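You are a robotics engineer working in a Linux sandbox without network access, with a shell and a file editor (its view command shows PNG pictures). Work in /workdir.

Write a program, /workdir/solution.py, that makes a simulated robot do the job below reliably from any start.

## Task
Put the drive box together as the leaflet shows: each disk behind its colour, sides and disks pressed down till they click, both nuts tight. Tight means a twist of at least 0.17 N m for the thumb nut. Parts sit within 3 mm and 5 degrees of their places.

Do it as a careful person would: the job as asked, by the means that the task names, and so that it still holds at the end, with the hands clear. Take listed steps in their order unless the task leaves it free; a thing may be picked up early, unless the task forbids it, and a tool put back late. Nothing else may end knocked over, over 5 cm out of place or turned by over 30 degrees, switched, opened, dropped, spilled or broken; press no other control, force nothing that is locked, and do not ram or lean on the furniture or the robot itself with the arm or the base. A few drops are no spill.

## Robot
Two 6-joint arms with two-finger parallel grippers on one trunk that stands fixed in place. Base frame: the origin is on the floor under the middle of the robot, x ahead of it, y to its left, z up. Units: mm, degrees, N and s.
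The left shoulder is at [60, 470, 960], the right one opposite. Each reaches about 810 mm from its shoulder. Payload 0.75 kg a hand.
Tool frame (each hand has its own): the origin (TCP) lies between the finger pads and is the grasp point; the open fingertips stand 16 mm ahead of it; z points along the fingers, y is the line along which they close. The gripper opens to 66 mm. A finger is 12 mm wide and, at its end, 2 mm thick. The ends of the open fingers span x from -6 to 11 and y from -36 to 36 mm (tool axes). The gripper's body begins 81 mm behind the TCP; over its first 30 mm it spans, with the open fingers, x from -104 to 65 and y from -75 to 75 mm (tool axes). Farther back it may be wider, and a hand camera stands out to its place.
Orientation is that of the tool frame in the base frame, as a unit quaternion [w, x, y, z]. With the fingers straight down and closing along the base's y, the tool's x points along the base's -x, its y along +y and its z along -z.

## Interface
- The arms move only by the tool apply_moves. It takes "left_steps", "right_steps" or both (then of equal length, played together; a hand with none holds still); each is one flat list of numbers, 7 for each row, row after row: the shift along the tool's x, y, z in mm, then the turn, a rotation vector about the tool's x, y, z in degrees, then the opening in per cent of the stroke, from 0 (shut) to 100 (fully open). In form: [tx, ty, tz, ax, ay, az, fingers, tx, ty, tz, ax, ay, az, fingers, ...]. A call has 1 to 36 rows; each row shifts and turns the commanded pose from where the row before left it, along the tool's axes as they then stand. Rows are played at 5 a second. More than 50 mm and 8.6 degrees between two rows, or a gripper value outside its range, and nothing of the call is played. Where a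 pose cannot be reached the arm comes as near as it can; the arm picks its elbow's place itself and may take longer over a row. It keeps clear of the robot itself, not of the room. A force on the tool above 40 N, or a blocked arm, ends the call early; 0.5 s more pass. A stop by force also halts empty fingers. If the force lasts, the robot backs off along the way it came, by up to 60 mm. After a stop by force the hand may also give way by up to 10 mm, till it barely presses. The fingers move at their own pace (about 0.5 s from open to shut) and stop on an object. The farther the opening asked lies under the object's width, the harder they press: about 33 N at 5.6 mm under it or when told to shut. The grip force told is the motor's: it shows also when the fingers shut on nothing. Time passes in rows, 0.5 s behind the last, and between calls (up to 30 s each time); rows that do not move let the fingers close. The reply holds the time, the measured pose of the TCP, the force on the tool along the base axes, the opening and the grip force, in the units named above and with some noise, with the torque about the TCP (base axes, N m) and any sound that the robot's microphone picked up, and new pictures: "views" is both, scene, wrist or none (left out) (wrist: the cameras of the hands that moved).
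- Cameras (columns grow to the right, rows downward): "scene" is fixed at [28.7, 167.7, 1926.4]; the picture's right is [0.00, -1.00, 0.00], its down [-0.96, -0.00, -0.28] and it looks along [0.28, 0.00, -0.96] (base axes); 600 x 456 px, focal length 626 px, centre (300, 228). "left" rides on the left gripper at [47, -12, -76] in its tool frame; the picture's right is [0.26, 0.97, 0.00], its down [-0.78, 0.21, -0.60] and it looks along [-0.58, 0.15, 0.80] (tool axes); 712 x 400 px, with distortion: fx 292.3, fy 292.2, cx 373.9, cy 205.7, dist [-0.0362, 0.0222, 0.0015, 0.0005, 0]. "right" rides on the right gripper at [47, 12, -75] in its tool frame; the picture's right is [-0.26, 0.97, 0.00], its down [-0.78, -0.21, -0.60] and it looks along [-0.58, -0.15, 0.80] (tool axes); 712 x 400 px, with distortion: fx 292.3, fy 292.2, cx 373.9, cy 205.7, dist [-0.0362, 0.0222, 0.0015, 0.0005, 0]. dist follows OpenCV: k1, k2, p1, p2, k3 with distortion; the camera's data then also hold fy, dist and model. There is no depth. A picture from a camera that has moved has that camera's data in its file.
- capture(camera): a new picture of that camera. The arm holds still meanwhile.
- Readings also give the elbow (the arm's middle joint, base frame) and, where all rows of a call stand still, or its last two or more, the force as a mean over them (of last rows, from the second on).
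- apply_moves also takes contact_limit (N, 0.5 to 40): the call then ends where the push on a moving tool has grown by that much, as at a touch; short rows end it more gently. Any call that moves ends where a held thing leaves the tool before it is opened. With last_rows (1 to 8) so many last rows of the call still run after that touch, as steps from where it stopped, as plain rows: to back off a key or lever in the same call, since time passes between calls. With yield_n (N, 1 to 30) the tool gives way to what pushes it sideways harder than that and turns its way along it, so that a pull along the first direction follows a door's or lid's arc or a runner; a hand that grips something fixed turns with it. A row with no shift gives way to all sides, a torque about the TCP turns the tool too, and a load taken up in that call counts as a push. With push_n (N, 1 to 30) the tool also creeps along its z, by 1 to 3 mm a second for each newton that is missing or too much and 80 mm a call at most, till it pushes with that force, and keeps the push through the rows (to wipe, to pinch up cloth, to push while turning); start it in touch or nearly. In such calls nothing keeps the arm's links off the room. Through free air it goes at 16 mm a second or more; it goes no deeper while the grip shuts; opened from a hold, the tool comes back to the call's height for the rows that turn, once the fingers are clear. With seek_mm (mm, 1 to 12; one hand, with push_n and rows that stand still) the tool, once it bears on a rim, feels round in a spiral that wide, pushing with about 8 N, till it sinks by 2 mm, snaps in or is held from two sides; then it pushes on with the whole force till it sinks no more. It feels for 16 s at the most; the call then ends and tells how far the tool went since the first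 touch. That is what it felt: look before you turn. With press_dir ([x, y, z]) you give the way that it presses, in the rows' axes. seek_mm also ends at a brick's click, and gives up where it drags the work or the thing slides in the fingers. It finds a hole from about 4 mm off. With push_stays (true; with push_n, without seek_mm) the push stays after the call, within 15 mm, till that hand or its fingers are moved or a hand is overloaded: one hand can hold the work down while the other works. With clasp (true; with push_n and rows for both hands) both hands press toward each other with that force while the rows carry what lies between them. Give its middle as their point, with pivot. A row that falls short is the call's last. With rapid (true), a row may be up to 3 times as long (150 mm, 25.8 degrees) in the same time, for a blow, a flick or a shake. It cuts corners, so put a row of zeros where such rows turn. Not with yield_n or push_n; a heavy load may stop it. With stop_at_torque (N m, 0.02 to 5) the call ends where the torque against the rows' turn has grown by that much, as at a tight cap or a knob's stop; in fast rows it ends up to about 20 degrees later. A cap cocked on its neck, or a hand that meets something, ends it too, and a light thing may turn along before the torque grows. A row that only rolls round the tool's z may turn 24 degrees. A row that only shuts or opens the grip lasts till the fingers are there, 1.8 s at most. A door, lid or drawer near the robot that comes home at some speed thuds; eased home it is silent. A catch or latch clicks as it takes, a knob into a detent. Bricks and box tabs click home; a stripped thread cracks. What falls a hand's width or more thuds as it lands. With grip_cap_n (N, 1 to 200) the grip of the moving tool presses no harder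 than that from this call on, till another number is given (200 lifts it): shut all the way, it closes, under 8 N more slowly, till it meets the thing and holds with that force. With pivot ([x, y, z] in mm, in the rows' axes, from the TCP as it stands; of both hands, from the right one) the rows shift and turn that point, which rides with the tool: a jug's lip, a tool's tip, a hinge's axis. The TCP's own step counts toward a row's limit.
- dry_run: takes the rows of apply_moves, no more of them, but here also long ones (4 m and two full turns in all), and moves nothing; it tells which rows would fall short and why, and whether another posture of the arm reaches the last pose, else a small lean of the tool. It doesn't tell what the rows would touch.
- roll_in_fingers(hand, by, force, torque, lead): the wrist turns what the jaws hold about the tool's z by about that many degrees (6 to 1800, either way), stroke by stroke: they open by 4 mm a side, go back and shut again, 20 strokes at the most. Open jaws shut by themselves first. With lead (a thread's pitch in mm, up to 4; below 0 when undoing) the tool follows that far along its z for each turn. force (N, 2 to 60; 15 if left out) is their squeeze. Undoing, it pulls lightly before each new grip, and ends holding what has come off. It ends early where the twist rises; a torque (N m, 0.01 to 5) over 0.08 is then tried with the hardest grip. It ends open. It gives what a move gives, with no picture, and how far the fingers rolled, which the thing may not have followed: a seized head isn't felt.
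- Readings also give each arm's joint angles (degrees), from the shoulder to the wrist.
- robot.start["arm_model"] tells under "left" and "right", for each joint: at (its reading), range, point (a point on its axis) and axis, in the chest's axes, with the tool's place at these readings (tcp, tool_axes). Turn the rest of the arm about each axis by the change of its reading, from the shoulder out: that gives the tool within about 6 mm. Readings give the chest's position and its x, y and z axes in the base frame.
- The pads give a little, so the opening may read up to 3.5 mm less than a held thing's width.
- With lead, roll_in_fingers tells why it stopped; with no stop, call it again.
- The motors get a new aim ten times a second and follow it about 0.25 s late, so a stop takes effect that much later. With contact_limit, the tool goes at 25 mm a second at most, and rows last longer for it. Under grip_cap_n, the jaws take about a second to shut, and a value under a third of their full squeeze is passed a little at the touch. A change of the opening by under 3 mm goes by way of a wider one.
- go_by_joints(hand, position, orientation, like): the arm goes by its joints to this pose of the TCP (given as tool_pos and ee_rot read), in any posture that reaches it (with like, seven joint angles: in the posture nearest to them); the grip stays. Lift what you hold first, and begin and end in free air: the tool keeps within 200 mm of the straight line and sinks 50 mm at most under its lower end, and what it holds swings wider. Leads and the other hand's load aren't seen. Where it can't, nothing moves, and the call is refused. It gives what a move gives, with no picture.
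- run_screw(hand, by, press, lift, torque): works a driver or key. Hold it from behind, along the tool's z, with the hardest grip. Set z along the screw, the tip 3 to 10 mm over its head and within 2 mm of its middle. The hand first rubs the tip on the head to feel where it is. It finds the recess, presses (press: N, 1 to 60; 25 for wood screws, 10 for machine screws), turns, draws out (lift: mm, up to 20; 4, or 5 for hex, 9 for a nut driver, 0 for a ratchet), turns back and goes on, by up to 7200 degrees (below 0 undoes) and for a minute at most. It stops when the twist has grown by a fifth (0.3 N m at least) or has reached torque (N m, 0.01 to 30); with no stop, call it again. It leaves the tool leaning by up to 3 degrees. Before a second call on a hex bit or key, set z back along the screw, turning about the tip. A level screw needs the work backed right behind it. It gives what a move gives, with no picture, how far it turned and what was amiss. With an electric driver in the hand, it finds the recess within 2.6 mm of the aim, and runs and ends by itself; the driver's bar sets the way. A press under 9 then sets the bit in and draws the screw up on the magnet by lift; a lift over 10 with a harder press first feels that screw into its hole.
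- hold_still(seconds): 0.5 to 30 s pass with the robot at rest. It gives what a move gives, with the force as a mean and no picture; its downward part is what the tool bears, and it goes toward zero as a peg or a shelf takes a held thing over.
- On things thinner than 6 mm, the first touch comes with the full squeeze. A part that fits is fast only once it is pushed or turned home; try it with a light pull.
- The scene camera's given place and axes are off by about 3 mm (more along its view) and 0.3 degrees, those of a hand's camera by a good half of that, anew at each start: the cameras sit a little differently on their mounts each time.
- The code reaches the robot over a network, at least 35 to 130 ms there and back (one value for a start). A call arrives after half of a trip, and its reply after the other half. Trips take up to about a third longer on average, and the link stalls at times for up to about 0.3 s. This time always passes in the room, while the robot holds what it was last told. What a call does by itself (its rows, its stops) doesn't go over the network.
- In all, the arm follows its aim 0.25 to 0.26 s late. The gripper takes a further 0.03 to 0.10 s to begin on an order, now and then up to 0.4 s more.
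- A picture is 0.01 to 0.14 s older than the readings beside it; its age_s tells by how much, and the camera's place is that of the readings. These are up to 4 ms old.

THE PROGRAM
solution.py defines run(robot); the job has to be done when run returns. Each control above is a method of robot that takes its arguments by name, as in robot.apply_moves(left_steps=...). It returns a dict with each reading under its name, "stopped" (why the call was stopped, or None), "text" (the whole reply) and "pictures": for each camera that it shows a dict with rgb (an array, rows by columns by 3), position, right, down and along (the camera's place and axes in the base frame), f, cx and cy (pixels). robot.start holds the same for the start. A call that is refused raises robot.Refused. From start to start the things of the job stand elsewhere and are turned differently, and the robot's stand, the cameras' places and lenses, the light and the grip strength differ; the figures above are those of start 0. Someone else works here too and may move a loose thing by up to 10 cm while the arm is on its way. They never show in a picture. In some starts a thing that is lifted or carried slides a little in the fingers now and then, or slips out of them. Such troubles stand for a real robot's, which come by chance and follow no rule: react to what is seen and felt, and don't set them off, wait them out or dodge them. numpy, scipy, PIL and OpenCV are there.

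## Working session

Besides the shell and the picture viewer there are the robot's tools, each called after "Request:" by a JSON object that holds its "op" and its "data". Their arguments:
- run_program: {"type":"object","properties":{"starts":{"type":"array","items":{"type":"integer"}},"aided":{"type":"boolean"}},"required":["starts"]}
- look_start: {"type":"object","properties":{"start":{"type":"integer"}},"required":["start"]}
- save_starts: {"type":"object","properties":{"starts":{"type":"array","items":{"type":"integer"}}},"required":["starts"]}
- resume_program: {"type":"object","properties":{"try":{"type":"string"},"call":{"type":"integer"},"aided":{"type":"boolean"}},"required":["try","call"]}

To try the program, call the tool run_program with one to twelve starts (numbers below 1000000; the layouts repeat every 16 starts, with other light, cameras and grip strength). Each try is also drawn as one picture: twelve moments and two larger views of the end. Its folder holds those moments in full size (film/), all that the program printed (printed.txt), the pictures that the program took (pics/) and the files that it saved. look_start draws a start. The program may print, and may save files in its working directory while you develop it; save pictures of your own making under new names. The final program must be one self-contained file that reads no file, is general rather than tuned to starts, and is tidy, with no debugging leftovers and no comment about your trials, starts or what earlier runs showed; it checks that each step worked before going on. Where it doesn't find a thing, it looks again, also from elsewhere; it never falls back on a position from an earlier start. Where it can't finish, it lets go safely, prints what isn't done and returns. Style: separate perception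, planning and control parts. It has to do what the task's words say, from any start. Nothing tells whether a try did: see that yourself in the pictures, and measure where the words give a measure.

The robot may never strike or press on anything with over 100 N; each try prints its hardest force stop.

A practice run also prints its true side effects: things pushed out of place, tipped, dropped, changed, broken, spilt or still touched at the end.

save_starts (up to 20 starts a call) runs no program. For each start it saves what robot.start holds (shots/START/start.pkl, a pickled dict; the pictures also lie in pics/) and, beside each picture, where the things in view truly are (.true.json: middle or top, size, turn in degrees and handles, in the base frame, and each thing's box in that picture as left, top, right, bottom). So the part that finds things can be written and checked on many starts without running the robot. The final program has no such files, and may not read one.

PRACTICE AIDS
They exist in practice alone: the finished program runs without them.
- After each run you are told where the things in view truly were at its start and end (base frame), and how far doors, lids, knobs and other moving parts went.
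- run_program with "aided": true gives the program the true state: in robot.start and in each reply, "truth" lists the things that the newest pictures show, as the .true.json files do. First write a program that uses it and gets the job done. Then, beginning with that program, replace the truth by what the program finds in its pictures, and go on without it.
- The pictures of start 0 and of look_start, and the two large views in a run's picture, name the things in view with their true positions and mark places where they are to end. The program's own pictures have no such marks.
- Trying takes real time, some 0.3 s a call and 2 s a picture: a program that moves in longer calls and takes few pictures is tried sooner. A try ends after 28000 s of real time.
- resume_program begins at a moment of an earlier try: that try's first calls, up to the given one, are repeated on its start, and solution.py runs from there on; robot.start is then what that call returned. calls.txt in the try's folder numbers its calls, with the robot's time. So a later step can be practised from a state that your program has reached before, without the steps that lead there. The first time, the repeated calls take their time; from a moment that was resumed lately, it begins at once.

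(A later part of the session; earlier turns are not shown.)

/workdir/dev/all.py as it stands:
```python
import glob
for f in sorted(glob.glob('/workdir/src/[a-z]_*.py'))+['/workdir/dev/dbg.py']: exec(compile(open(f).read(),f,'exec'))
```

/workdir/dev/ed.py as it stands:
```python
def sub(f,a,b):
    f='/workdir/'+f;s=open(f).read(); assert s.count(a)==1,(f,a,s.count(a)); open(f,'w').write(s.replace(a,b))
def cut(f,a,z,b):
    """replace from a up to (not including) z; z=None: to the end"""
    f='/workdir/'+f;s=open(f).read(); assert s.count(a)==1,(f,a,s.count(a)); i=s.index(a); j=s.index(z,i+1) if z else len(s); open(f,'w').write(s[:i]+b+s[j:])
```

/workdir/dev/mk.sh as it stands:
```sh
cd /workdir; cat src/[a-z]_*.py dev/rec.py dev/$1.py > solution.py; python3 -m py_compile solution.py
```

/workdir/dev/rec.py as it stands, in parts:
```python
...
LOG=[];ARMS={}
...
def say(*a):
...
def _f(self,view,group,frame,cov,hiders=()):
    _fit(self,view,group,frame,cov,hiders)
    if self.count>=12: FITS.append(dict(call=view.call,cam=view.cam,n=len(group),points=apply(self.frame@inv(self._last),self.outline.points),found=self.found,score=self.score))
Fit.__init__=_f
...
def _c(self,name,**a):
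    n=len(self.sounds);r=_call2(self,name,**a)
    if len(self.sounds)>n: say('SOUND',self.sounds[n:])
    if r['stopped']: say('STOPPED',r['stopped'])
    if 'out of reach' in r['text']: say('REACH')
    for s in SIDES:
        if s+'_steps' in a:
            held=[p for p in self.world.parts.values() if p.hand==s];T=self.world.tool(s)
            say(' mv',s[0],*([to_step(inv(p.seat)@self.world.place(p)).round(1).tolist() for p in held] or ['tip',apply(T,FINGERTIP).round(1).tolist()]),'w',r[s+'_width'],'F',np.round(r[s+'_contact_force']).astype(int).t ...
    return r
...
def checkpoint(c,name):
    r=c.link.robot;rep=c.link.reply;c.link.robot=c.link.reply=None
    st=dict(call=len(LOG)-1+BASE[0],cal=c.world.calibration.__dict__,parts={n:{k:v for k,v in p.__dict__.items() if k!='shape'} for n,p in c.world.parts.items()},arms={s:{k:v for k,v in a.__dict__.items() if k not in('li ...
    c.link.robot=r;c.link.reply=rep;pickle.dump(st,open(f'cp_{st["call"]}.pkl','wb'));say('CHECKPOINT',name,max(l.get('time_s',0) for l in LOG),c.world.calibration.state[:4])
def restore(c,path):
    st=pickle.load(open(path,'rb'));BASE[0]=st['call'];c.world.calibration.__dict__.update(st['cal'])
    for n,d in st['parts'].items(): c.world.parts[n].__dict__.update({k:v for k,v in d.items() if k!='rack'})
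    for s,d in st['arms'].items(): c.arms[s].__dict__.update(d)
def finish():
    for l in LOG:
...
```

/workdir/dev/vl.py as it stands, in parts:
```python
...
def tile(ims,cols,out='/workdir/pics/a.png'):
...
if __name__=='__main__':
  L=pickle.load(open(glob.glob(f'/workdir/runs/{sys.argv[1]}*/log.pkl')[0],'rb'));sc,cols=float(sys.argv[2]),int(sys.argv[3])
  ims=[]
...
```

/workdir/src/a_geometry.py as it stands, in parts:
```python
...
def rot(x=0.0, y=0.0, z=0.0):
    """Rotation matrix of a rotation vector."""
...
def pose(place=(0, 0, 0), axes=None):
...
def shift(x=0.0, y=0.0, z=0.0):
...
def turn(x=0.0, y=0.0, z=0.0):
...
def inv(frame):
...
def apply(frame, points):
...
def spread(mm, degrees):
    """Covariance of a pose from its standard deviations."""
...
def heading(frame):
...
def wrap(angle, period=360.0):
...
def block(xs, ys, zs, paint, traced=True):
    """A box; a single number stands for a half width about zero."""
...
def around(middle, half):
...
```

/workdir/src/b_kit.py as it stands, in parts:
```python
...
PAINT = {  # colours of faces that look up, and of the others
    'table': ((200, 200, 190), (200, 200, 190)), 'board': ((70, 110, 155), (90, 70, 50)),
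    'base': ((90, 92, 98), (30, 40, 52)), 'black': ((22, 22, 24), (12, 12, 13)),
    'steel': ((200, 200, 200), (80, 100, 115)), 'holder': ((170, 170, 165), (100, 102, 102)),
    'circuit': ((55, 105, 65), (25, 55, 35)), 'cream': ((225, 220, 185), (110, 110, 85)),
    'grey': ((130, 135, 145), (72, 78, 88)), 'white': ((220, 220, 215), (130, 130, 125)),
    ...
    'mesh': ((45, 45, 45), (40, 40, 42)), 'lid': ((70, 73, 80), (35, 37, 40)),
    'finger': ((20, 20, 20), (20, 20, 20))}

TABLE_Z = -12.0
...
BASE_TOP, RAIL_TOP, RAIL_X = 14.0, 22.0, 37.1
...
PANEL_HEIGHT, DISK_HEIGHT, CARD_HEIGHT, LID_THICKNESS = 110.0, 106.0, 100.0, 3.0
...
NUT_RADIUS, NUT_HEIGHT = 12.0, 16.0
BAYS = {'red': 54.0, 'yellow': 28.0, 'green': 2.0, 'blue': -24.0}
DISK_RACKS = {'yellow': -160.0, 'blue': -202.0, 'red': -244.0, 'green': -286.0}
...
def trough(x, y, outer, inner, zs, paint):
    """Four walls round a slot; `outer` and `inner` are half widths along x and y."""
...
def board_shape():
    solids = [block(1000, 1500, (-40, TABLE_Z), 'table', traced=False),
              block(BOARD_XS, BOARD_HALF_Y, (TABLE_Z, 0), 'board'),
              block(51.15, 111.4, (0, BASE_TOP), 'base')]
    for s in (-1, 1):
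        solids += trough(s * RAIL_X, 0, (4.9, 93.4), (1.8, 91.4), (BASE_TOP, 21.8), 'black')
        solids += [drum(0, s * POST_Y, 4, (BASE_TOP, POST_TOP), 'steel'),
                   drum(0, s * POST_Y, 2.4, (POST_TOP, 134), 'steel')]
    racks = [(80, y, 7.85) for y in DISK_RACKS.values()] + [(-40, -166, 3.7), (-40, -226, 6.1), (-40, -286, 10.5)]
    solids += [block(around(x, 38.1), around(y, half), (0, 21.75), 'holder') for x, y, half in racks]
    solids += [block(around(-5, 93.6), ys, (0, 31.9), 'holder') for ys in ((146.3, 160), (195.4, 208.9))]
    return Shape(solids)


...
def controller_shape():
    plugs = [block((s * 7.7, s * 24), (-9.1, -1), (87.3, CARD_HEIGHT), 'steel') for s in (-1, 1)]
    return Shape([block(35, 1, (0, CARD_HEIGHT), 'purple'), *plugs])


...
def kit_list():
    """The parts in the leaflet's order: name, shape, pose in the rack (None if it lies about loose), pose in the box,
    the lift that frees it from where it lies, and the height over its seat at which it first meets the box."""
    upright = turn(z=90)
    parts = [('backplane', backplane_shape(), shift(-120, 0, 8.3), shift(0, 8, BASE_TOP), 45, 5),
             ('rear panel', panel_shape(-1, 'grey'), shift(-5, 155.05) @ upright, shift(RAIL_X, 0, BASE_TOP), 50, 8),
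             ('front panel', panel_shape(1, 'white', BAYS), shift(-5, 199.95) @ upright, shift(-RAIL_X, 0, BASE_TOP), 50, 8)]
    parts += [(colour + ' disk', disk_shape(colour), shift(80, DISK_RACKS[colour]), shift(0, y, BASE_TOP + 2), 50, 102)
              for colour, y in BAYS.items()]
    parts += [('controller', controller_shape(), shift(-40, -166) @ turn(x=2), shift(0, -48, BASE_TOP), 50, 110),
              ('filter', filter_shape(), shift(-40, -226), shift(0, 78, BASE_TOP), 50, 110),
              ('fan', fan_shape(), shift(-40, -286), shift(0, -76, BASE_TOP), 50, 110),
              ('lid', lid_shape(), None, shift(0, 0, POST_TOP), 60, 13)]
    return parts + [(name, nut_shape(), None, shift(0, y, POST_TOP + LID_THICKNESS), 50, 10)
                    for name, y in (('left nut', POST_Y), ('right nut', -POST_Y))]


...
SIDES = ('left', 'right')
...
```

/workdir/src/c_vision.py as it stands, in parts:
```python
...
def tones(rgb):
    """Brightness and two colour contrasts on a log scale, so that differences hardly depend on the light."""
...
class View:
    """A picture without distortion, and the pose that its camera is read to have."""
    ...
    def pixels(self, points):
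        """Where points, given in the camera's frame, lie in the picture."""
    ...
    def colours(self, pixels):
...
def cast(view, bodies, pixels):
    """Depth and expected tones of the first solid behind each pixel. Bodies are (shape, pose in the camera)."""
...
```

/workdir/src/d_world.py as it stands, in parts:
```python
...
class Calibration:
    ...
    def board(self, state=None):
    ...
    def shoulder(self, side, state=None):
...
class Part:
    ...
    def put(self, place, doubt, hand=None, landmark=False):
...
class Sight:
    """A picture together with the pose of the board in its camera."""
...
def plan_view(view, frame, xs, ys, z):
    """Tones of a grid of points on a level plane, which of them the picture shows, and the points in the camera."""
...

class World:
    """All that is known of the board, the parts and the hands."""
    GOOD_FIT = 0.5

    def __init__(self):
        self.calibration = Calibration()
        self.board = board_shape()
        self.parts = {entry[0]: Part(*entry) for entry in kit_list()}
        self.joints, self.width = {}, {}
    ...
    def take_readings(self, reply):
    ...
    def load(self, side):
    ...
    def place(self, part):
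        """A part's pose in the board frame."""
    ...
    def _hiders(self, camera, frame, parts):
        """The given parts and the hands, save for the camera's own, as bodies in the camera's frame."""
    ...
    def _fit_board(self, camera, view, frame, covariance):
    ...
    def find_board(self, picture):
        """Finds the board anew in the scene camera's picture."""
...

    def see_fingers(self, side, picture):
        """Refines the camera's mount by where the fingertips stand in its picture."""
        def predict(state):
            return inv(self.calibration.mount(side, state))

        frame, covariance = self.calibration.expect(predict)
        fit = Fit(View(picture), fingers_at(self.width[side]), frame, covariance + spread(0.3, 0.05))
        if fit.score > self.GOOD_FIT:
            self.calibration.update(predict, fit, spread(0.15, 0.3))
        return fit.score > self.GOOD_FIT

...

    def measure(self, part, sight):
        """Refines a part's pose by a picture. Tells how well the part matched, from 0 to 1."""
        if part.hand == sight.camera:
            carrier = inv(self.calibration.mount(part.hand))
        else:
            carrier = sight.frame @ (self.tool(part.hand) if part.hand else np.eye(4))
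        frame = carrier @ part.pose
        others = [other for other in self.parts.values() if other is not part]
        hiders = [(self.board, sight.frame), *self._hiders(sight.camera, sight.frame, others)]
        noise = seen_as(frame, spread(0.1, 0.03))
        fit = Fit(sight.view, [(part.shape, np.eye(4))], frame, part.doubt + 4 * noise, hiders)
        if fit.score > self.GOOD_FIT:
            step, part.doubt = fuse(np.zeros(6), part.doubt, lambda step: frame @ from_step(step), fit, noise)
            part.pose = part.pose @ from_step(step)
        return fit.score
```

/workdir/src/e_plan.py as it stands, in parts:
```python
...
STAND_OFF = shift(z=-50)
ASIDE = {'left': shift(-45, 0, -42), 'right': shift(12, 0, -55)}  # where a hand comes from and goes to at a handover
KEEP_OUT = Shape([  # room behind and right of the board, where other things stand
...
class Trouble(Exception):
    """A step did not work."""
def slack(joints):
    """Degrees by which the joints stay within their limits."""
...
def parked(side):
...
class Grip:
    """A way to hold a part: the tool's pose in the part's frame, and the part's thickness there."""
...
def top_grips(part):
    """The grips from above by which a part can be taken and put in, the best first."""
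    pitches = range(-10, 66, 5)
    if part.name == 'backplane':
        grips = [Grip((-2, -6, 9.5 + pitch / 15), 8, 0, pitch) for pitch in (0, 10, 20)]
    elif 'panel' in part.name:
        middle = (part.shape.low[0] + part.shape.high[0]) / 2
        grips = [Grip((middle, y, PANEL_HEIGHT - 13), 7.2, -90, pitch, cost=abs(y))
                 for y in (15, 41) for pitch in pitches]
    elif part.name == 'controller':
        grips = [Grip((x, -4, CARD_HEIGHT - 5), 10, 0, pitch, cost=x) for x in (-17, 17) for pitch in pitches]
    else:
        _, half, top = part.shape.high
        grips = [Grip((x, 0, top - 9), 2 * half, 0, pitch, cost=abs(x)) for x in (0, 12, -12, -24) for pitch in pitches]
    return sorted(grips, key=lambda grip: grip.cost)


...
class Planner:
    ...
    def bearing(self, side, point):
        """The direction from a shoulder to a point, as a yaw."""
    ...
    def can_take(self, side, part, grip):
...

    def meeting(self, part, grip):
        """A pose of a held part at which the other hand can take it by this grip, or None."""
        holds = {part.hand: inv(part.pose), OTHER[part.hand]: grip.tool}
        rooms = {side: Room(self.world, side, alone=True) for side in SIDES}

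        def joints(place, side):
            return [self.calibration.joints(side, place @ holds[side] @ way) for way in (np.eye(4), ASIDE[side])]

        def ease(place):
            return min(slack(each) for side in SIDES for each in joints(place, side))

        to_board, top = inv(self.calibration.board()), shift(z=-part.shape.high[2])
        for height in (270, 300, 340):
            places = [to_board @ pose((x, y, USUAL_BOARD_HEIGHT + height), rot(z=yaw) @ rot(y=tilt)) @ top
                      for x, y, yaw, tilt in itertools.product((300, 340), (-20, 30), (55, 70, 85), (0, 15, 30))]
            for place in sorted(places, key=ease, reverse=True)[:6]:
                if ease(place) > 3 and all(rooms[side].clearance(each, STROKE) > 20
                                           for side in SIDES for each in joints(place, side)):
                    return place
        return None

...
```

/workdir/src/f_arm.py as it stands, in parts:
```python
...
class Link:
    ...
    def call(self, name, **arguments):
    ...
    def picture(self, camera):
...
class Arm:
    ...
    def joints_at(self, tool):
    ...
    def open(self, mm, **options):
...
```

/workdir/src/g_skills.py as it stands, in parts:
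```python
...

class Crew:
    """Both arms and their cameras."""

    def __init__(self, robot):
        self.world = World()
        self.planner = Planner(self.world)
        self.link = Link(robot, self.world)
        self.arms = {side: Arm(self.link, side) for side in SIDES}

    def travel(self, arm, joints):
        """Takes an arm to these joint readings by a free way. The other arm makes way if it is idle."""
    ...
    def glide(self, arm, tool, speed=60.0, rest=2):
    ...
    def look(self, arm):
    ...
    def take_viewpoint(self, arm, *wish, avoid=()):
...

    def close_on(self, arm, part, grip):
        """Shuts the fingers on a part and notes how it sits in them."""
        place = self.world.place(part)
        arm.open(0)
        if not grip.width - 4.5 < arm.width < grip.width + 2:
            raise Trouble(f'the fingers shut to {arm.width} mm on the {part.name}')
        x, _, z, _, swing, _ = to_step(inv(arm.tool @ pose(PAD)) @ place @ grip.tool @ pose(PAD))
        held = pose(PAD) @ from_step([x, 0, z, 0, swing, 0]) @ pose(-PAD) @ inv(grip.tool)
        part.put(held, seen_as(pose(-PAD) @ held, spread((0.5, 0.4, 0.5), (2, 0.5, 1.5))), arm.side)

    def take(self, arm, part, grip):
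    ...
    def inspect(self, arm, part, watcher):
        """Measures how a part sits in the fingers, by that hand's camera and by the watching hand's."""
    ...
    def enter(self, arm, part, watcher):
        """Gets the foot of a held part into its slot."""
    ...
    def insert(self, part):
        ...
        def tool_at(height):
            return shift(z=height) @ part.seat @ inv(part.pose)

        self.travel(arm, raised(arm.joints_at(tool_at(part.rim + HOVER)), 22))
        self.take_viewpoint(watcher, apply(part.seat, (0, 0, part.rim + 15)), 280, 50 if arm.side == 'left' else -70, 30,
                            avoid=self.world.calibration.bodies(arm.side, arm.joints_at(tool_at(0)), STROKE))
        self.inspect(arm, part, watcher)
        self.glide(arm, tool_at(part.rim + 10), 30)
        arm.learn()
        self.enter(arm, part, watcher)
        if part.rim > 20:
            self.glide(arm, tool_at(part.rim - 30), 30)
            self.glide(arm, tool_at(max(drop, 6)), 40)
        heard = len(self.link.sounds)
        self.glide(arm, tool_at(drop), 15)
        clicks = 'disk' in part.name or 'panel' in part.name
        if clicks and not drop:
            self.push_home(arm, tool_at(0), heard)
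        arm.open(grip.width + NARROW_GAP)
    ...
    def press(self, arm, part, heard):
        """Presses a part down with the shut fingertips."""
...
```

```bash
cd /workdir; cat > dev/sum.py <<'E'
# sum.py run-prefix: compact overview of traces
import glob,sys,re
for d in sorted(glob.glob(f'/workdir/runs/{sys.argv[1]}*')):
    out=[];sc=[];se=[];ev=[]
    for l in open(d+'/trace.txt'):
        w=l.split()
        if len(w)<2: continue
        if w[1]=='measure': sc.append(float(re.search(r' [lrs] \d+ ([\d.]+)',l)[1]))
        elif w[1]=='see': se.append(float(w[3]))
        elif w[1] in('SOUND','STOPPED','REACH','TROUBLE','NOTE'): ev.append(w[0]+' '.join(w[1+(w[1]=='SOUND'):])[:90].replace("['",'').replace("']",''))
        elif w[1]=='CHECKPOINT':
            out.append(f"{w[2][:5]}{w[0]} m{min(sc,default=1):.2f} see0:{se.count(0)}/{len(se)} {' '.join(ev)}");sc=[];se=[];ev=[]
    print(d.split('/')[-1],' | '.join(out),'END',' '.join(ev))
E
python3 dev/sum.py 011; tail -12 runs/011_start5/trace.txt; awk '/CHECKPOINT front/,/CHECKPOINT red/' runs/011_start3/trace.txt
```

```text
011_start0 ready[23] m1.00 see0:0/8  | backp[46] m0.69 see0:0/7  | rear[77] m0.81 see0:0/7 [71]snap | front[121] m0.75 see0:0/7 [100]snap | red[152] m0.66 see0:0/7 [146]snap | yello[179] m0.57 see0:0/7 [173]snap | green[217] m0.58 see0:0/9 [211]snap | blue[258] m0.73 see0:0/7 [253]snap | contr[288] m0.51 see0:0/7  | filte[314] m0.68 see0:0/7 [310]pop | fan[346] m0.22 see0:0/9  END 
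011_start3 ready[23] m1.00 see0:0/8  | backp[50] m0.61 see0:0/7  | rear[77] m0.78 see0:0/7 [71]snap | front[107] m0.74 see0:0/7 [101]snap | red[150] m0.68 see0:0/9 [144]snap | yello[189] m0.57 see0:0/9 [183]snap | green[230] m0.50 see0:0/9 [224]snap | blue[268] m0.61 see0:0/9 [262]snap | contr[300] m0.54 see0:0/7  | filte[336] m0.54 see0:0/9  | fan[400] m0.18 see0:0/13  END 
011_start5 ready[23] m1.00 see0:0/8  | backp[50] m0.67 see0:0/7  | rear[82] m0.85 see0:0/7 [76]snap | front[111] m0.79 see0:0/7 [105]snap | red[156] m0.54 see0:0/9 [150]snap | yello[221] m0.62 see0:0/13 [215]snap | green[278] m0.65 see0:0/13 [272]snap | blue[341] m0.52 see0:0/13 [335]snap END 
011_start8 ready[23] m1.00 see0:0/8  | backp[47] m0.62 see0:0/7  | rear[75] m0.79 see0:0/7 [69]snap | front[103] m0.72 see0:0/7 [97]snap | red[143] m0.60 see0:0/9 [137]snap | yello[177] m0.59 see0:1/7 [172]snap | green[217] m0.63 see0:0/9 [211]snap | blue[272] m0.57 see0:0/13 [266]snap | contr[305] m0.55 see0:0/7  | filte[341] m0.63 see0:0/9  | fan[403] m0.35 see0:0/13  END 
[343] measure controller r 343 0.8 142 step [-0.0 0.4 -1.4 1.9 -0.3 0.0] off [-40.0 -117.5 -15.4 3.9 -0.3 0.0] ([0.3 -0.1 1.8] 4)
[344]  mv r tip [-86.2 -171.3 77.8] w 15.8 F [-2 -5 4]
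[345]  mv r tip [-61.1 -169.8 67.4] w 15.8 F [-3 -5 3]
[346]  mv r tip [-60.9 -169.3 67.5] w 0.8 F [-4 -4 4]
[347]  mv r [-41.1 -118.4 35.2 3.9 -0.0 -0.1] w 0.8 F [4 8 -6]
[348]  mv r [-41.0 -115.7 209.9 4.2 -1.1 0.5] w 0.8 F [0 2 -4]
[349]  mv r [-192.6 -99.0 168.7 -22.1 24.4 82.2] w 0.8 F [6 6 1]
[350]  mv l tip [-176.2 -38.0 288.6] w 65.9 F [7 -8 2]
[351] see right 0.77 [0.0 -0.0 0.0]
[351] measure controller r 351 0.98 57 step [-0.1 0.1 -0.0 0.1 0.1 0.0] off [-192.7 -99.5 169.2 -22.1 24.5 82.2] ([0.2 -0.1 1.5] 30)
[352] see left 0.84 [0.1 -0.0 0.0]
[352] measure controller l 352 0.37 56 step [0.0 0.0 0.0 0.0 0.0 0.0] off [-192.7 -99.5 169.2 -22.1 24.5 82.1] ([0.2 -0.1 1.5] 30)
[107] CHECKPOINT front panel in 199.4 [468.58 127.13 751.6    0.45]
[108]  mv r tip [19.3 -242.3 198.4] w 66.0 F [6 8 -3]
[109]  mv r tip [21.2 -244.1 121.3] w 66.0 F [0 1 2]
[110] see right 0.82 [-0.2 -0.3 0.1]
[110] measure red disk r 110 0.87 151 step [0.4 -0.3 -0.1 -0.1 -0.1 -0.1] off [80.4 -298.3 -16.1 -0.1 -0.1 -0.1] ([-0.3 0.2 0.1] 0)
[111]  mv r tip [38.3 -242.5 108.1] w 23.8 F [-5 -6 2]
[112]  mv r tip [59.7 -242.2 90.4] w 23.8 F [-5 -5 3]
[113]  mv r tip [59.5 -244.0 89.5] w 23.8 F [-2 -2 1]
[114]  mv r tip [59.6 -242.4 88.8] w 23.8 F [1 2 -2]
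[115]  mv r tip [59.9 -243.6 88.9] w 23.8 F [1 0 -1]
[116]  mv r tip [60.0 -243.6 88.9] w 9.2 F [2 3 1]
[117]  mv r [79.8 -300.0 30.1 -0.4 0.2 -0.4] w 9.2 F [1 0 -7]
[118]  mv r [78.8 -297.7 106.4 -0.3 0.5 0.2] w 9.2 F [2 1 -5]
[119]  mv r [-189.6 -201.4 163.1 -18.3 26.5 68.0] w 9.2 F [2 3 -4]
[120]  mv l tip [-147.3 -37.6 265.1] w 66.0 F [6 -6 1]
[121] see right 0.67 [0.9 -0.5 -0.2]
[121] measure red disk r 121 0.83 114 step [-0.3 0.5 0.0 0.4 -0.5 -0.2] off [-189.7 -201.7 165.9 -17.6 26.0 67.9] ([0.3 -0.7 -0.0] 29)
[122] see left 0.79 [0.0 0.1 0.1]
[122] measure red disk l 122 0.98 58 step [-0.7 -0.4 -0.6 -0.0 -0.1 -0.0] off [-189.7 -202.7 165.7 -17.6 25.9 67.9] ([0.3 0.4 0.1] 29)
[123]  mv l tip [-168.5 -95.9 255.8] w 24.0 F [-4 4 -1]
[124]  mv l tip [-168.4 -95.9 256.1] w 24.0 F [3 -4 2]
[125]  mv l tip [-168.8 -96.3 255.5] w 24.0 F [1 -1 -1]
[126]  mv l tip [-170.4 -96.2 255.5] w 24.0 F [-3 4 -3]
[127]  mv l tip [-169.6 -96.5 255.8] w 9.2 F [3 -2 1]
[128]  mv r tip [-178.8 -121.5 271.8] w 30.1 F [3 6 0]
[129]  mv r tip [-189.5 -149.8 321.3] w 30.1 F [0 1 -4]
[130]  mv l [0.1 1.1 137.2 0.0 0.2 0.0] w 9.2 F [-6 3 0]
[131]  mv r tip [-100.8 -33.8 248.7] w 66.0 F [-4 -8 -2]
[132] see right 0.89 [0.2 -0.1 -0.2]
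[133] see left 0.85 [0.1 -0.1 -0.0]
[133] measure red disk r 132 0.78 129 step [1.0 1.5 0.4 0.8 -0.4 0.1] off [1.2 2.5 137.5 0.9 -0.2 0.2] ([-1.0 -0.7 0.5] 0)
[133] measure red disk l 133 0.8 131 step [-0.8 -1.1 -0.0 -0.6 0.2 0.2] off [0.4 1.3 137.5 0.3 0.1 0.4] ([-0.5 -0.1 0.5] 0)
[134]  mv l [0.1 0.7 112.5 0.0 -0.0 -0.0] w 9.2 F [11 -8 1]
[135] see right 0.88 [0.1 -0.1 -0.1]
[136] see left 0.85 [-0.0 -0.0 -0.0]
[136] measure red disk r 135 0.8 124 step [0.6 0.9 0.1 0.5 -0.2 0.0] off [0.7 1.5 112.6 0.6 -0.3 0.0] ([-0.4 0.0 0.4] 0)
[136] measure red disk l 136 0.69 130 step [-0.5 -0.9 -0.1 -0.6 0.2 -0.0] off [0.2 0.6 112.5 -0.0 -0.1 -0.0] ([-0.1 0.4 0.5] 0)
[137]  mv l [-0.8 0.6 101.9 0.2 0.4 -0.0] w 9.2 F [-7 4 0]
[138]  mv l [-0.1 0.5 102.8 0.2 0.3 -0.1] w 9.2 F [4 -2 0]
[139]  mv l [0.3 0.2 105.7 0.0 0.0 0.0] w 9.2 F [4 -3 0]
[140]  mv l [0.2 0.5 96.2 0.1 -0.0 -0.0] w 9.2 F [2 -1 0]
[141]  mv l [-0.0 -0.0 70.5 -0.0 0.1 -0.2] w 9.2 F [-1 0 1]
[142]  mv l [-0.2 0.2 4.6 0.3 0.3 -0.0] w 9.2 F [-2 1 2]
[143]  mv l [0.5 -0.4 1.7 0.0 0.0 -0.1] w 9.2 F [6 -5 3]
[144] SOUND ['snap']
[144]  mv l [0.3 -0.3 0.9 -0.1 -0.1 -0.1] w 9.2 F [0 0 9]
[145]  mv l [0.1 -0.2 0.9 0.1 0.0 -0.1] w 9.2 F [-7 5 2]
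[146]  mv l [-0.5 0.4 0.9 0.1 0.2 -0.0] w 14.1 F [-5 3 -1]
[147]  mv l tip [14.0 53.1 143.6] w 14.1 F [2 -2 -3]
[148]  mv l tip [14.4 53.1 144.7] w 66.0 F [6 -3 -3]
[149] see left 0.81 [-0.0 0.1 -0.0]
[149] measure red disk l 149 0.68 200 step [0.1 0.1 -0.4 0.1 0.5 0.1] off [0.1 0.1 -0.4 0.1 0.5 0.1] ([-0.6 -0.0 1.4] 0)
[150] see right 0.86 [0.1 -0.0 -0.1]
[150] measure red disk r 150 0.98 59 step [-0.2 0.0 1.2 0.1 -0.3 -0.0] off [-0.1 0.1 0.8 0.1 0.2 0.0] ([-0.1 0.0 0.2] 0)
[150] CHECKPOINT red disk in 277.0 [468.77 128.17 751.93   0.26]
```

```bash
cd /workdir && sed -n '/^\[304\]/,/^\[315\]/p' runs/011_start0/trace.txt | grep -v see; grep -h "measure fan" runs/011_start3/trace.txt | cut -d' ' -f3-7 | tr '\n' ';'; python3 dev/vf.py 011_start5 1 2 352 343 && cp pics/a.png pics/b.png; python3 dev/vf.py 011_start3 1 2 $(grep -h "measure fan" runs/011_start3/trace.txt | sort -k6,6n | head -4 | cut -d' ' -f5); python3 -c "
import cv2,numpy as np;cv2.imwrite('pics/a.png',np.vstack([cv2.imread('pics/b.png'),cv2.imread('pics/a.png')]))"
```

```text
[304] measure filter r 303 0.92 147 step [0.3 -0.3 0.1 -0.2 -0.2 -0.3] off [2.1 -0.4 120.8 -0.1 -0.5 -0.2] ([-0.6 -0.7 0.2] 1)
[304] measure filter l 304 0.7 147 step [0.3 0.3 -0.0 0.2 -0.2 0.3] off [2.4 -0.1 120.8 0.0 -0.8 0.1] ([-0.7 -0.9 0.2] 1)
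[305]  mv l [0.4 -0.4 114.1 -0.1 -0.3 0.1] w 4.7 F [0 -1 4]
[306]  mv l [0.8 0.7 104.2 0.1 -0.3 0.1] w 4.7 F [2 0 2]
[307]  mv l [0.8 0.2 80.3 -0.1 -0.1 0.1] w 4.7 F [0 -1 3]
[308]  mv l [1.2 0.4 8.2 0.1 -0.1 -0.1] w 4.7 F [2 0 5]
[309]  mv l [1.8 -0.1 8.0 -0.0 -0.3 -0.0] w 4.7 F [-1 1 10]
[310] SOUND ['pop']
[310]  mv l [2.0 -2.0 8.6 -0.1 -0.4 -0.3] w 9.8 F [2 -1 0]
[311]  mv l tip [-10.6 78.4 136.4] w 9.8 F [0 0 -4]
[312]  mv l tip [-10.4 78.3 136.9] w 65.9 F [2 -2 -4]
[313] measure filter l 313 0.71 146 step [0.2 0.8 3.1 0.6 1.3 0.3] off [0.2 0.8 3.1 0.6 1.3 0.3] ([-0.3 -1.3 4.9] 0)
[314] measure filter r 314 0.82 25 step [-0.1 -0.1 4.7 0.2 -0.8 -0.0] off [0.2 0.6 7.8 0.8 0.5 0.3] ([0.3 -1.0 0.2] 0)
[314] CHECKPOINT filter in 584.9 [421.29 225.19 752.25   0.06]
[315]  mv r tip [-91.1 -286.5 122.7] w 65.9 F [2 8 -4]
fan r 339 0.98 137;fan r 347 0.94 125;fan l 348 0.75 92;fan l 357 0.84 135;fan r 358 0.91 155;fan r 365 0.9 113;fan l 366 0.73 93;fan r 374 0.88 98;fan l 375 0.66 125;fan r 377 0.8 95;fan l 378 0.64 128;fan l 399 0.77 110;fan r 400 0.18 43;
```

View /workdir/pics/a.png

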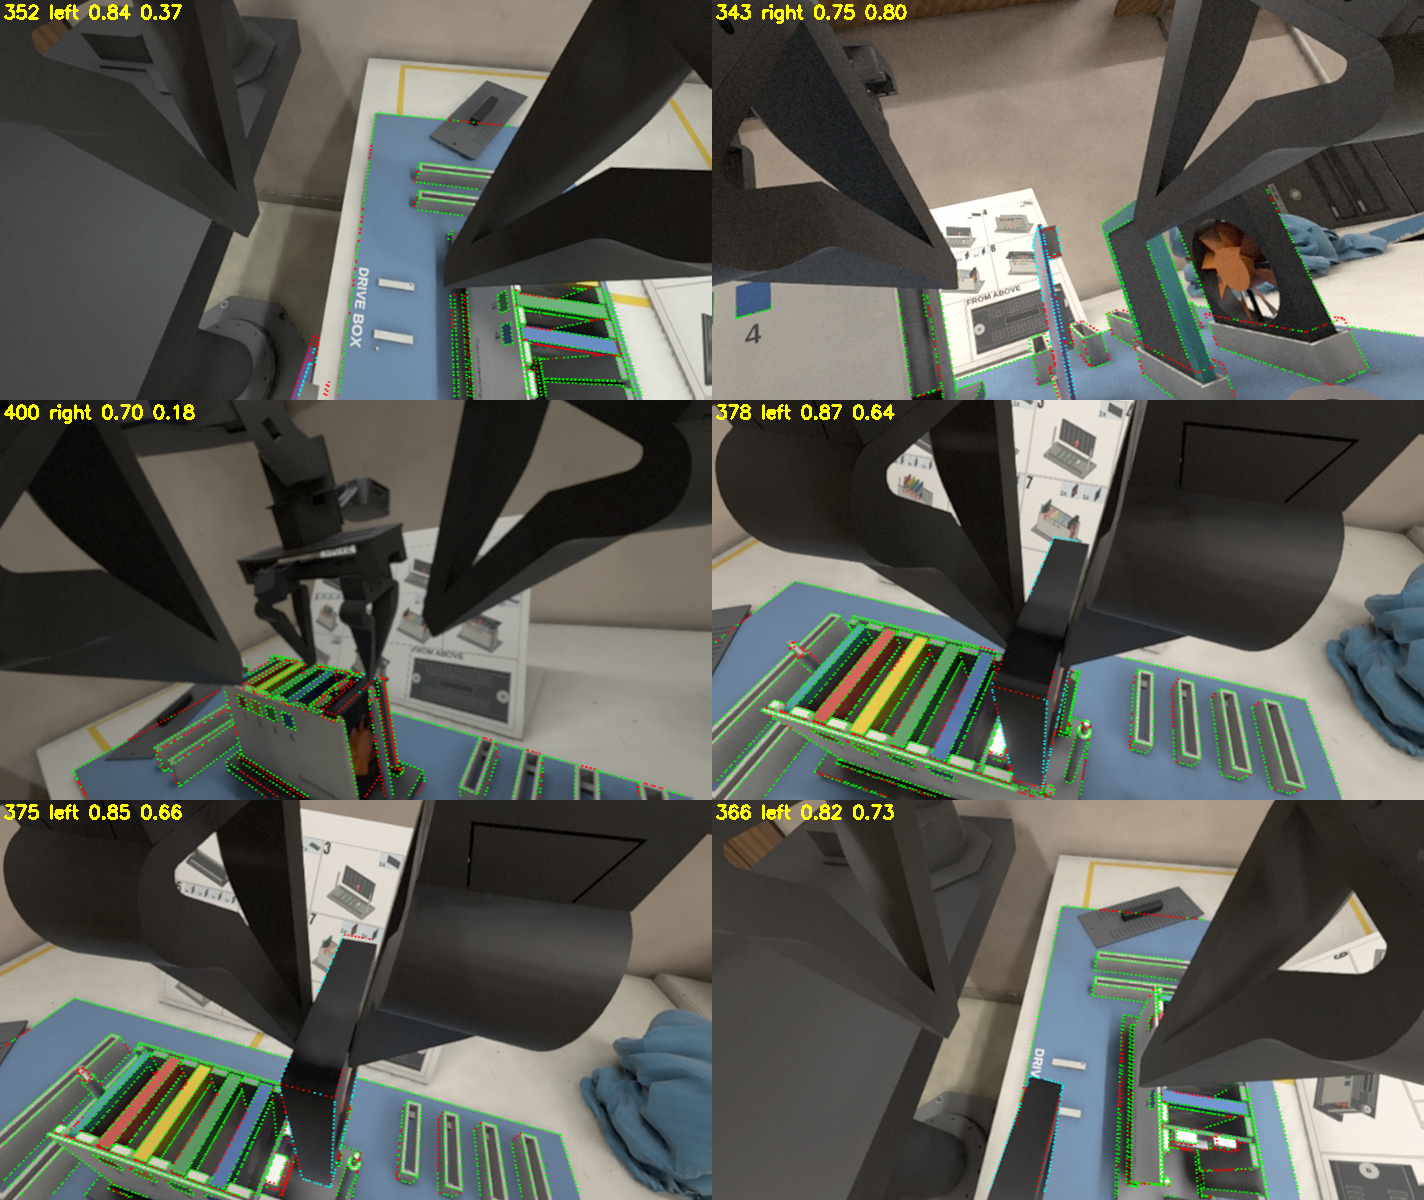

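```bash
cd /workdir && python3 - <<'E'
exec(open('dev/ed.py').read())
sub('src/e_plan.py',"'left': shift(-45, 0, -42), 'right': shift(12, 0, -55)}  # where a hand comes from and goes to at a handover","'left': shift(-22, 0, -45) @ turn(y=20), 'right': shift(12, 0, -55)}  # before and after a handover")
sub('src/b_kit.py',"shift(0, y, BASE_TOP + 2), 50, 102)","shift(0, y, BASE_TOP + 2.8), 50, 101)")
sub('src/b_kit.py',"shift(-40, -166) @ turn(x=2), shift(0, -48, BASE_TOP), 50, 110)","shift(-40, -165.7) @ turn(x=3), shift(0, -48, RAIL_TOP), 50, 102)")
sub('src/b_kit.py',"shift(0, 78, BASE_TOP), 50, 110)","shift(0, 78, RAIL_TOP), 50, 102)")
sub('src/b_kit.py',"shift(0, -76, BASE_TOP), 50, 110)","shift(0, -76, RAIL_TOP), 50, 102)")
sub('src/b_kit.py',"""    'finger': ((20, 20, 20), (20, 20, 20))}""","""    'finger': ((20, 20, 20), (20, 20, 20)), 'shiny': (np.full(3, np.nan), np.full(3, np.nan))}""")
sub('src/b_kit.py',"(87.3, CARD_HEIGHT), 'steel')","(87.3, CARD_HEIGHT), 'shiny')")
cut('src/b_kit.py',"    racks = [(80","    solids += [block(around(-5","""    racks = [(80, y, 7.85, 21.75) for y in DISK_RACKS.values()]
    racks += [(-40, y, half, CARD_RACK) for y, half in ((-166, 4.1), (-226, 6.1), (-286, 10.6))]
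    for x, y, half, height in racks:
        solids += trough(x, y, (38.1, half), (35.6, half - 2.5), (0, height), 'holder')
""")
sub('src/b_kit.py',"BAYS = {","CARD_RACK = 16\nBAYS = {")
sub('dev/rec.py',"found=self.found,score=self.score","found=self.found,score=self.score,frame=self.frame")
sub('src/d_world.py','''class World:''','''def edge_field(tone):
    """The direction of edges as doubled angles, so that their sign is lost; about 1 long at a clear edge."""
    along_x, along_y = np.gradient(cv2.GaussianBlur(tone, (0, 0), 1.0), axis=(0, 1))
    energy = (along_x ** 2 + along_y ** 2).sum(-1) + 0.03 ** 2
    return (along_x ** 2 - along_y ** 2).sum(-1) / energy, (2 * along_x * along_y).sum(-1) / energy


def footprint(corners, cell):
    """A picture, centred on the origin, of the outline that these corners have from above."""
    reach = int(np.abs(corners[:, :2]).max() / cell) + 5
    rim = cv2.convexHull(np.rint(16 * (corners[:, 1::-1] / cell + reach)).astype(np.int32))
    return cv2.fillConvexPoly(np.zeros((2 * reach + 1,) * 2, np.uint8), rim, 255, cv2.LINE_AA, 4).astype(np.float32) / 255


def likely_places(sight, shape, attitude, floor, known):
    """(score, pose) of the spots where a picture seems to show a shape that lies on a floor of this height."""
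    cell = 2.5
    xs, ys = np.arange(-330, 270, cell), np.arange(-520, 620, cell)
    corners = apply(attitude, shape.solids[0].corners)
    lift = floor - corners[:, 2].min()
    tone, shown, points = plan_view(sight.view, sight.frame, xs, ys, lift + corners[:, 2].max())
    depth, expected = cast(sight.view, known, sight.view.pixels(points[shown]))
    bare = depth > points[shown][:, 2] - 12
    if bare.sum() < 100:
        return []
    light = np.nanmedian((tone[shown] - expected)[bare], axis=0)
    shown[shown] = bare
    unlike = np.linalg.norm((tone - light - tones(PAINT[shape.solids[0].paint][0])) * (1, 2, 2), axis=-1)
    maps = [(each * shown).astype(np.float32) for each in (*edge_field(tone), np.exp(-(unlike / 0.6) ** 2))]
    yaws = np.arange(0, 180, 3) if np.ptp(corners, axis=0).max() > 30 else [0]
    scores = []
    for yaw in yaws:
        inside = footprint(corners @ rot(z=yaw).T, cell)
        rim = np.array(edge_field(0.1 * inside[..., None]))
        kernels = [*rim / np.hypot(*rim).sum(), 0.5 * inside / inside.sum()]
        scores.append(sum(cv2.filter2D(each, -1, kernel, borderType=cv2.BORDER_CONSTANT)
                          for each, kernel in zip(maps, kernels)))
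    best, turns = np.max(scores, axis=0), np.argmax(scores, axis=0)
    peaks = np.argwhere((best == cv2.dilate(best, np.ones((15, 15), np.uint8))) & (best > 0.45))
    return [(float(best[i, j]), shift(xs[i], ys[j], lift) @ turn(z=yaws[turns[i, j]]) @ attitude) for i, j in peaks]


class World:''')
sub('src/d_world.py','''    def measure(self, part, sight):''','''    def guesses(self, part, sight, attitude=np.eye(4)):
        """Poses at which a picture seems to show a loose part, the likeliest first."""
        others = [other for other in self.parts.values() if other is not part]
        known = [(self.board, sight.frame), *self._hiders(sight.camera, sight.frame, others)]
        floors = (0, TABLE_Z) if 'nut' in part.name else (TABLE_Z / 4,)
        places = [place for floor in floors for place in likely_places(sight, part.shape, attitude, floor, known)]
        return sorted(places, key=lambda place: -place[0])

    def measure(self, part, sight):''')
E
cat > t3.py <<'E'
exec(open('dev/all.py').read())
import json
for run in('011_start0','011_start3','011_start5','011_start8','010_start6','009'):
    L=load(run);W=World();W.take_readings(L[0])
    for l in L[1:8]:
        W.take_readings(l)
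        if 'scene' in l.get('pictures',{}): S=W.find_board(l['pictures']['scene']);break
    B=W.calibration.board();print(run,round(S.score,2))
    for n,tn in(('lid','lid'),('left nut','nut')):
        t=time.time();G=W.guesses(W.parts[n],S)
        print('  ',[(t_['centre'][:2],t_['yaw']) for t_ in L[0]['truth'] if tn in t_['name']],round(time.time()-t,1),len(G),[(round(s,2),*(B@p)[:3,3].round().astype(int).tolist(),round(wrap(heading(B@p)+90,180))) for s,p in G[:2 if n=='lid' else 5]])
E
python3 t3.py | sed 's/, / /g'
```

```text
011_start0 0.78
   [([415.0 505.0] 0.0)] 1.2 112 [(1.13 416 546 756 0) (1.07 454 561 756 0)]
   [([310.0 68.0] -86.0) ([290.0 -20.0] -90.0)] 0.8 406 [(1.18 309 176 759 -90) (1.09 654 99 747 -90) (1.09 649 99 759 -90) (1.07 577 282 747 -90) (1.06 572 279 759 -90)]
011_start3 0.78
   [([444.0 458.0] 30.0)] 1.4 102 [(1.02 468 319 746 0) (0.98 499 287 746 0)]
   [([340.0 -50.0] -90.0) ([340.0 -120.0] -90.0)] 0.8 367 [(1.2 356 76 749 -90) (1.06 701 82 737 -90) (1.05 313 476 737 -90) (1.03 626 187 737 -90) (1.03 311 474 749 -90)]
011_start5 0.77
   [([536.0 484.0] 57.0)] 1.2 64 [(1.04 260 80 751 87) (0.99 417 620 751 0)]
   [([390.0 -50.0] -90.0) ([406.0 -117.0] -175.0)] 0.7 366 [(1.16 400 62 754 -90) (1.08 738 93 742 -90) (1.05 730 83 754 -90) (1.0 715 213 754 -90) (1.0 722 223 742 -90)]
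011_start8 0.83
   [([522.0 543.0] -75.0)] 1.3 62 [(1.03 548 -159 750 0) (1.02 453 -159 750 0)]
   [([390.0 0.0] -90.0) ([383.0 -84.0] 16.0)] 0.7 380 [(1.14 406 126 753 -90) (1.04 753 236 741 -90) (1.04 728 141 753 -90) (1.03 738 151 741 -90) (1.02 716 336 753 -90)]
010_start6 0.75
   [([419.0 505.0] -56.0)] 1.3 90 [(1.02 414 320 749 0) (1.02 429 287 749 0)]
   [([310.0 -65.0] -179.0) ([312.0 -109.0] -88.0)] 0.6 388 [(1.18 305 77 752 -90) (1.03 655 6 740 -90) (1.03 570 185 752 -90) (1.03 310 137 752 -90) (1.02 575 185 740 -90)]
009 0.85
   [([524.0 484.0] -105.0)] 1.2 54 [(0.92 368 624 749 0) (0.88 416 624 749 0)]
   [([332.0 -61.0] -56.0) ([333.0 -134.0] 150.0)] 0.8 271 [(0.96 708 141 752 -90) (0.95 693 196 740 -90) (0.95 706 249 752 -90) (0.94 683 181 752 -90) (0.94 551 499 740 -90)]
```

```bash
cd /workdir && cat > t4.py <<'E'
exec(open('dev/all.py').read())
ims=[]
for run in('011_start3','011_start8'):
    L=load(run);W=World();W.take_readings(L[0])
    for l in L[1:8]:
        W.take_readings(l)
        if 'scene' in l.get('pictures',{}): S=W.find_board(l['pictures']['scene']);break
    xs, ys = np.arange(-330, 270, 2.5), np.arange(-520, 620, 2.5)
    tone,shown,pts=plan_view(S.view,S.frame,xs,ys,8.)
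    depth,_=cast(S.view,[(W.board,S.frame),*W._hiders('scene',S.frame,W.parts.values())],S.view.pixels(pts[shown]));shown[shown]=depth>pts[shown][:,2]-12
    a,b=edge_field(tone)
    ims+=[S.view.colours(S.view.pixels(pts)).clip(0,255).astype(np.uint8)[::-1,::-1,::-1].copy(),(np.dstack([shown*80,(a*.5+.5)*255*shown,(b*.5+.5)*255*shown])).astype(np.uint8)[::-1,::-1].copy()]
tile(ims,2)
E
python3 t4.py
```

```text
(no output)
```

View /workdir/pics/a.png

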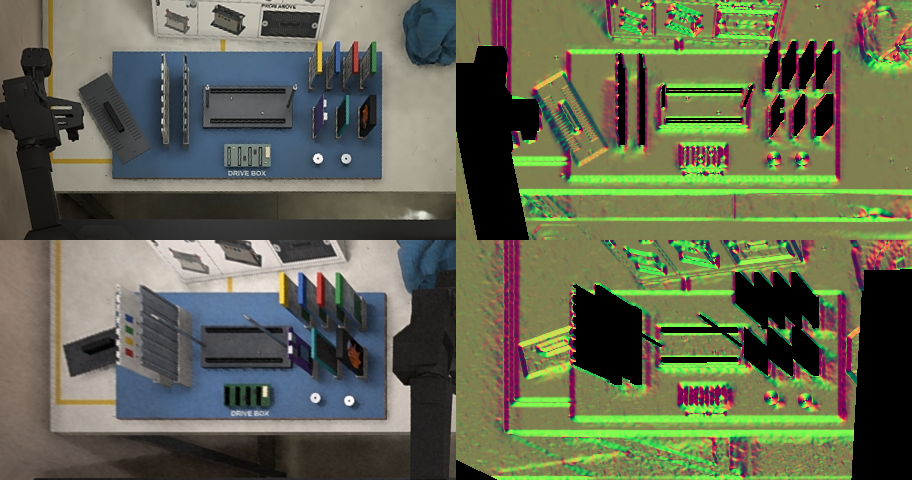

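```bash
cd /workdir && python3 - <<'E'
exec(open('dev/ed.py').read())
sub('src/d_world.py',"np.gradient(cv2.GaussianBlur(tone, (0, 0), 1.0), axis=(0, 1))","np.gradient(np.atleast_3d(cv2.GaussianBlur(tone, (0, 0), 1.0)), axis=(0, 1))")
sub('src/d_world.py',"(best > 0.45)","(best > 0.6)")
E
python3 t3.py | sed 's/, / /g; s/\.0\b//g'
```

```text
011_start0 0.78
   [([415 505] 0)] 2.2 41 [(1.14 416 504 756 0) (0.94 451 504 756 0)]
   [([310 68] -86) ([290 -20] -90)] 0.6 138 [(1.28 292 -21 759 -90) (1.28 312 66 759 -90) (1.28 315 66 747 -90) (1.27 295 -24 747 -90) (0.83 672 229 759 -90)]
011_start3 0.78
   [([444 458] 30)] 2 17 [(1.21 443 459 746 30) (0.79 214 156 746 -90)]
   [([340 -50] -90) ([340 -120] -90)] 0.7 168 [(1.21 339 -121 749 -90) (1.19 344 -124 737 -90) (1.19 339 -51 749 -90) (1.18 344 -54 737 -90) (0.97 202 -316 737 -90)]
011_start5 0.77
   [([536 484] 57)] 2 14 [(0.85 527 465 751 57) (0.78 260 -33 751 87)]
   [([390 -50] -90) ([406 -117] -175)] 0.7 134 [(1.26 385 -60 754 -90) (1.25 390 -53 742 -90) (1.23 403 -128 754 -90) (1.22 405 -120 742 -90) (0.79 587 450 754 -90)]
011_start8 0.83
   [([522 543] -75)] 1.8 28 [(0.75 263 271 750 -90) (0.75 263 226 750 87)]
   [([390 0] -90) ([383 -84] 16)] 0.6 145 [(1.23 388 3 753 -90) (1.2 393 11 741 -90) (1.17 383 -79 753 -90) (1.16 388 -74 741 -90) (0.77 403 126 753 -90)]
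010_start6 0.75
   [([419 505] -56)] 1.9 26 [(1.05 414 502 749 -54) (0.78 136 -126 749 -90)]
   [([310 -65] -179) ([312 -109] -88)] 0.7 160 [(1.29 310 -68 740 -90) (1.29 308 -65 752 -90) (1.29 313 -113 740 -90) (1.26 311 -110 752 -90) (0.77 306 597 740 -90)]
009 0.85
   [([524 484] -105)] 2 14 [(0.76 206 -219 749 -90) (0.76 243 301 749 -90)]
   [([332 -61] -56) ([333 -134] 150)] 0.7 61 [(1.28 336 -126 740 -90) (1.25 331 -136 752 -90) (0.75 706 129 752 -90) (0.74 268 604 740 -90) (0.74 263 584 752 -90)]
```

```bash
cd /workdir && python3 - <<'E'
exec(open('dev/ed.py').read())
sub('dev/rec.py',"if k!='rack'})","if k in('pose','doubt','hand','landmark','placed','clicked')})")
sub('src/d_world.py','''    def measure(self, part, sight):''','''    def spot(self, part, sight):
        """Looks for a loose part all over a hand camera's picture. Tells whether it is there."""
        doubt = spread((3, 3, 0.5), 0.5) if 'nut' in part.name else spread((6, 6, 4), (3, 6, 2))
        rated = []
        for likeness, place in self.guesses(part, sight)[:4]:
            part.put(place, doubt)
            score = self.measure(part, sight)
            rated += [(likeness + score, part.pose, part.doubt)] * (score > 0.6)
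        part.put(*max(rated, key=lambda each: each[0], default=(0, None, doubt))[1:])
        return bool(rated)

    def measure(self, part, sight):''')
sub('src/e_plan.py',"""    elif part.name == 'controller':""","""    elif part.name == 'lid':
        grips = [Grip((0, 0, 12 + pitch / 15), 14, -90, pitch) for pitch in range(0, 31, 5)]
    elif 'nut' in part.name:
        grips = [Grip((0, 0, 9.5 + pitch / 20), 2 * NUT_RADIUS, 0, pitch) for pitch in range(0, 41, 4)]
    elif part.name == 'controller':""")
sub('src/e_plan.py','''    def meeting(''','''    def stroke(self, side, nut, grip):
        """The yaws from which and to which a hand can turn a nut on its stud in one go."""
        middle = self.bearing(side, nut.seat[:3, 3])

        def easy(yaw):
            tools = [nut.seat @ shift(z=height) @ turn(z=yaw) @ grip.tool for height in (0, nut.rim + 5)]
            return all(slack(self.calibration.joints(side, tool)) > 6 for tool in tools)

        return [[middle, *itertools.takewhile(easy, middle + sense * np.arange(0, 156, 5))][-1] for sense in (1, -1)]

    def meeting(''')
sub('src/g_skills.py','''    def close_on(''','''    def find(self, part):
        """Finds a loose part: from close by where the scene camera seems to show it, then all over the place."""
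        for arm in self.arms.values():
            self.travel(arm, parked(arm.side))
        guesses = self.world.guesses(part, self.world.overview(self.link.picture('scene')))
        targets = [place[:3, 3] for likeness, place in guesses[:4] if likeness > 1.0]
        for target in targets + SWEEP[::1 if part.name == 'lid' else -1]:
            side = min(SIDES, key=lambda side: np.linalg.norm(self.world.calibration.shoulder(side)[:3, 3] - target))
            arm = self.arms['left' if target[1] > -260 else side]
            if (self.take_viewpoint(arm, target, 260 if part.name == 'lid' else 180, self.planner.bearing(arm.side, target), 0)
                    and self.world.spot(part, self.look(arm))):
                return
        raise Trouble(f'the {part.name} is not to be seen')

    def close_on(''')
sub('src/g_skills.py','''class Crew:''','''SWEEP = [(0, 330, 0), (-120, 330, 0), (-130, 120, 0), (-130, -40, 0), (0, -330, 0), (-130, -330, 0), (-130, -200, 0)]


class Crew:''')
sub('src/d_world.py','''    def see_fingers(''','''    def overview(self, picture):
        """The scene camera's sight of the board."""
        view = View(picture)
        fit = self._fit_board('scene', view, inv(view.read) @ self.calibration.board(), spread(10, (0.4, 0.4, 1.5)))
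        return Sight('scene', view, fit.frame, fit.score)

    def see_fingers(''')
sub('src/g_skills.py',"""        heard = len(self.link.sounds)
        self.glide(arm, tool_at(drop), 15)""","""        self.glide(arm, tool_at(drop), 15)""")
sub('src/g_skills.py',"""        self.enter(arm, part, watcher)
""","""        heard = len(self.link.sounds)
        self.enter(arm, part, watcher)
""")
sub('dev/rec.py',"np.round(r[s+'_contact_force']).astype(int).tolist())","np.round(r[s+'_contact_force']).astype(int).tolist(),'Mz',r[s+'_moment'][2])")
E
cat > dev/e8.py <<'E'

def run(robot):
    LOG.append(dict(robot.start));c=Crew(robot);W=c.world;P=c.planner
    try:
        restore(c,'/workdir/runs/011_start0/cp_346.pkl');c.link.call('hold_still',seconds=.5);a=c.arms['left']
        for p in list(W.parts.values())[3:10]: p.pose=p.seat
        for p in list(W.parts.values())[1:7]:
            say('NOTE press',p.name);c.press(a,p,len(c.link.sounds))
        lid=W.parts['lid'];c.find(lid);g=top_grips(lid)[0]
        lid.pose=max((lid.pose,lid.pose@turn(z=180)),key=lambda T:-abs(a.joints_at(T@g.tool)[5]))
        c.insert(lid);checkpoint(c,'lid in')
        nut=W.parts['left nut'];c.find(nut)
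        nut.pose=pose(nut.pose[:3,3],rot(z=P.bearing('left',nut.pose[:3,3])))
        g=next(g for g in top_grips(nut) if P.can_take('left',nut,g));hi,lo=P.stroke('left',nut,g);say('NOTE',g.pitch,hi,lo)
        c.take(a,nut,g);nut.seat=nut.seat@turn(z=hi)
        c.travel(a,a.joints_at(shift(z=35)@nut.seat@inv(nut.pose)));c.inspect(a,nut,None);checkpoint(c,'nut over')
    except Trouble as e: print(e)
    except Exception: traceback.print_exc()
    finally: finish()
E
sh dev/mk.sh e8; tail -2 runs/011_start0/calls.txt | cut -c1-100
```

```text
345 644.6 s capture
346 645.1 s capture
```

Request:
{"op": "resume_program", "data": {"try": "011_start0", "call": 346, "aided": true}}

```text
start 0: the program ran to its end; ended at 827 s after 96 calls; force stops 0; side effects: store nut0 is still touched; picture: runs/012_start0/film.png
truly, at the start (base frame, mm): backplane board middle [300.0, 225.0, 764.0], turned -90.0 degrees; fan cassette middle [380.0, -61.0, 802.0], turned -90.0 degrees; dust filter middle [380.0, -1.0, 802.0], turned -90.0 degrees; controller card middle [380.0, 53.0, 802.0], turned -90.0 degrees; drive box lid middle [415.0, 505.0, 762.0], turned 0.0 degrees; front side panel middle [415.0, 427.0, 807.0], turned 0.0 degrees; rear side panel middle [415.0, 378.0, 807.0], turned 0.0 degrees; red disk drive middle [500.0, -19.0, 805.0], turned -90.0 degrees; yellow disk drive middle [500.0, 65.0, 805.0], turned -90.0 degrees; green disk drive middle [500.0, -61.0, 805.0], turned -90.0 degrees; blue disk drive middle [500.0, 23.0, 805.0], turned -90.0 degrees; thumb nut middle [310.0, 68.0, 760.0], turned -86.0 degrees; thumb nut middle [290.0, -20.0, 760.0], turned -90.0 degrees; drive box base middle [420.0, 225.0, 821.0], turned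 -90.0 degrees; blue job board middle [405.0, 225.0, 762.0], turned -90.0 degrees
truly, at the end (base frame, mm): drive box lid middle [421.0, 224.0, 887.0], turned -89.0 degrees; front side panel middle [386.0, 225.0, 821.0], turned -90.0 degrees; thumb nut middle [420.0, 323.0, 923.0], turned 109.0 degrees; thumb nut middle [290.0, -20.0, 760.0], turned -90.0 degrees; drive box base middle [421.0, 225.0, 821.0], turned -90.0 degrees; blue job board middle [405.0, 225.0, 762.0], turned -90.0 degrees; drive box leaflet middle [706.0, 116.0, 873.0], turned -85.0 degrees
```

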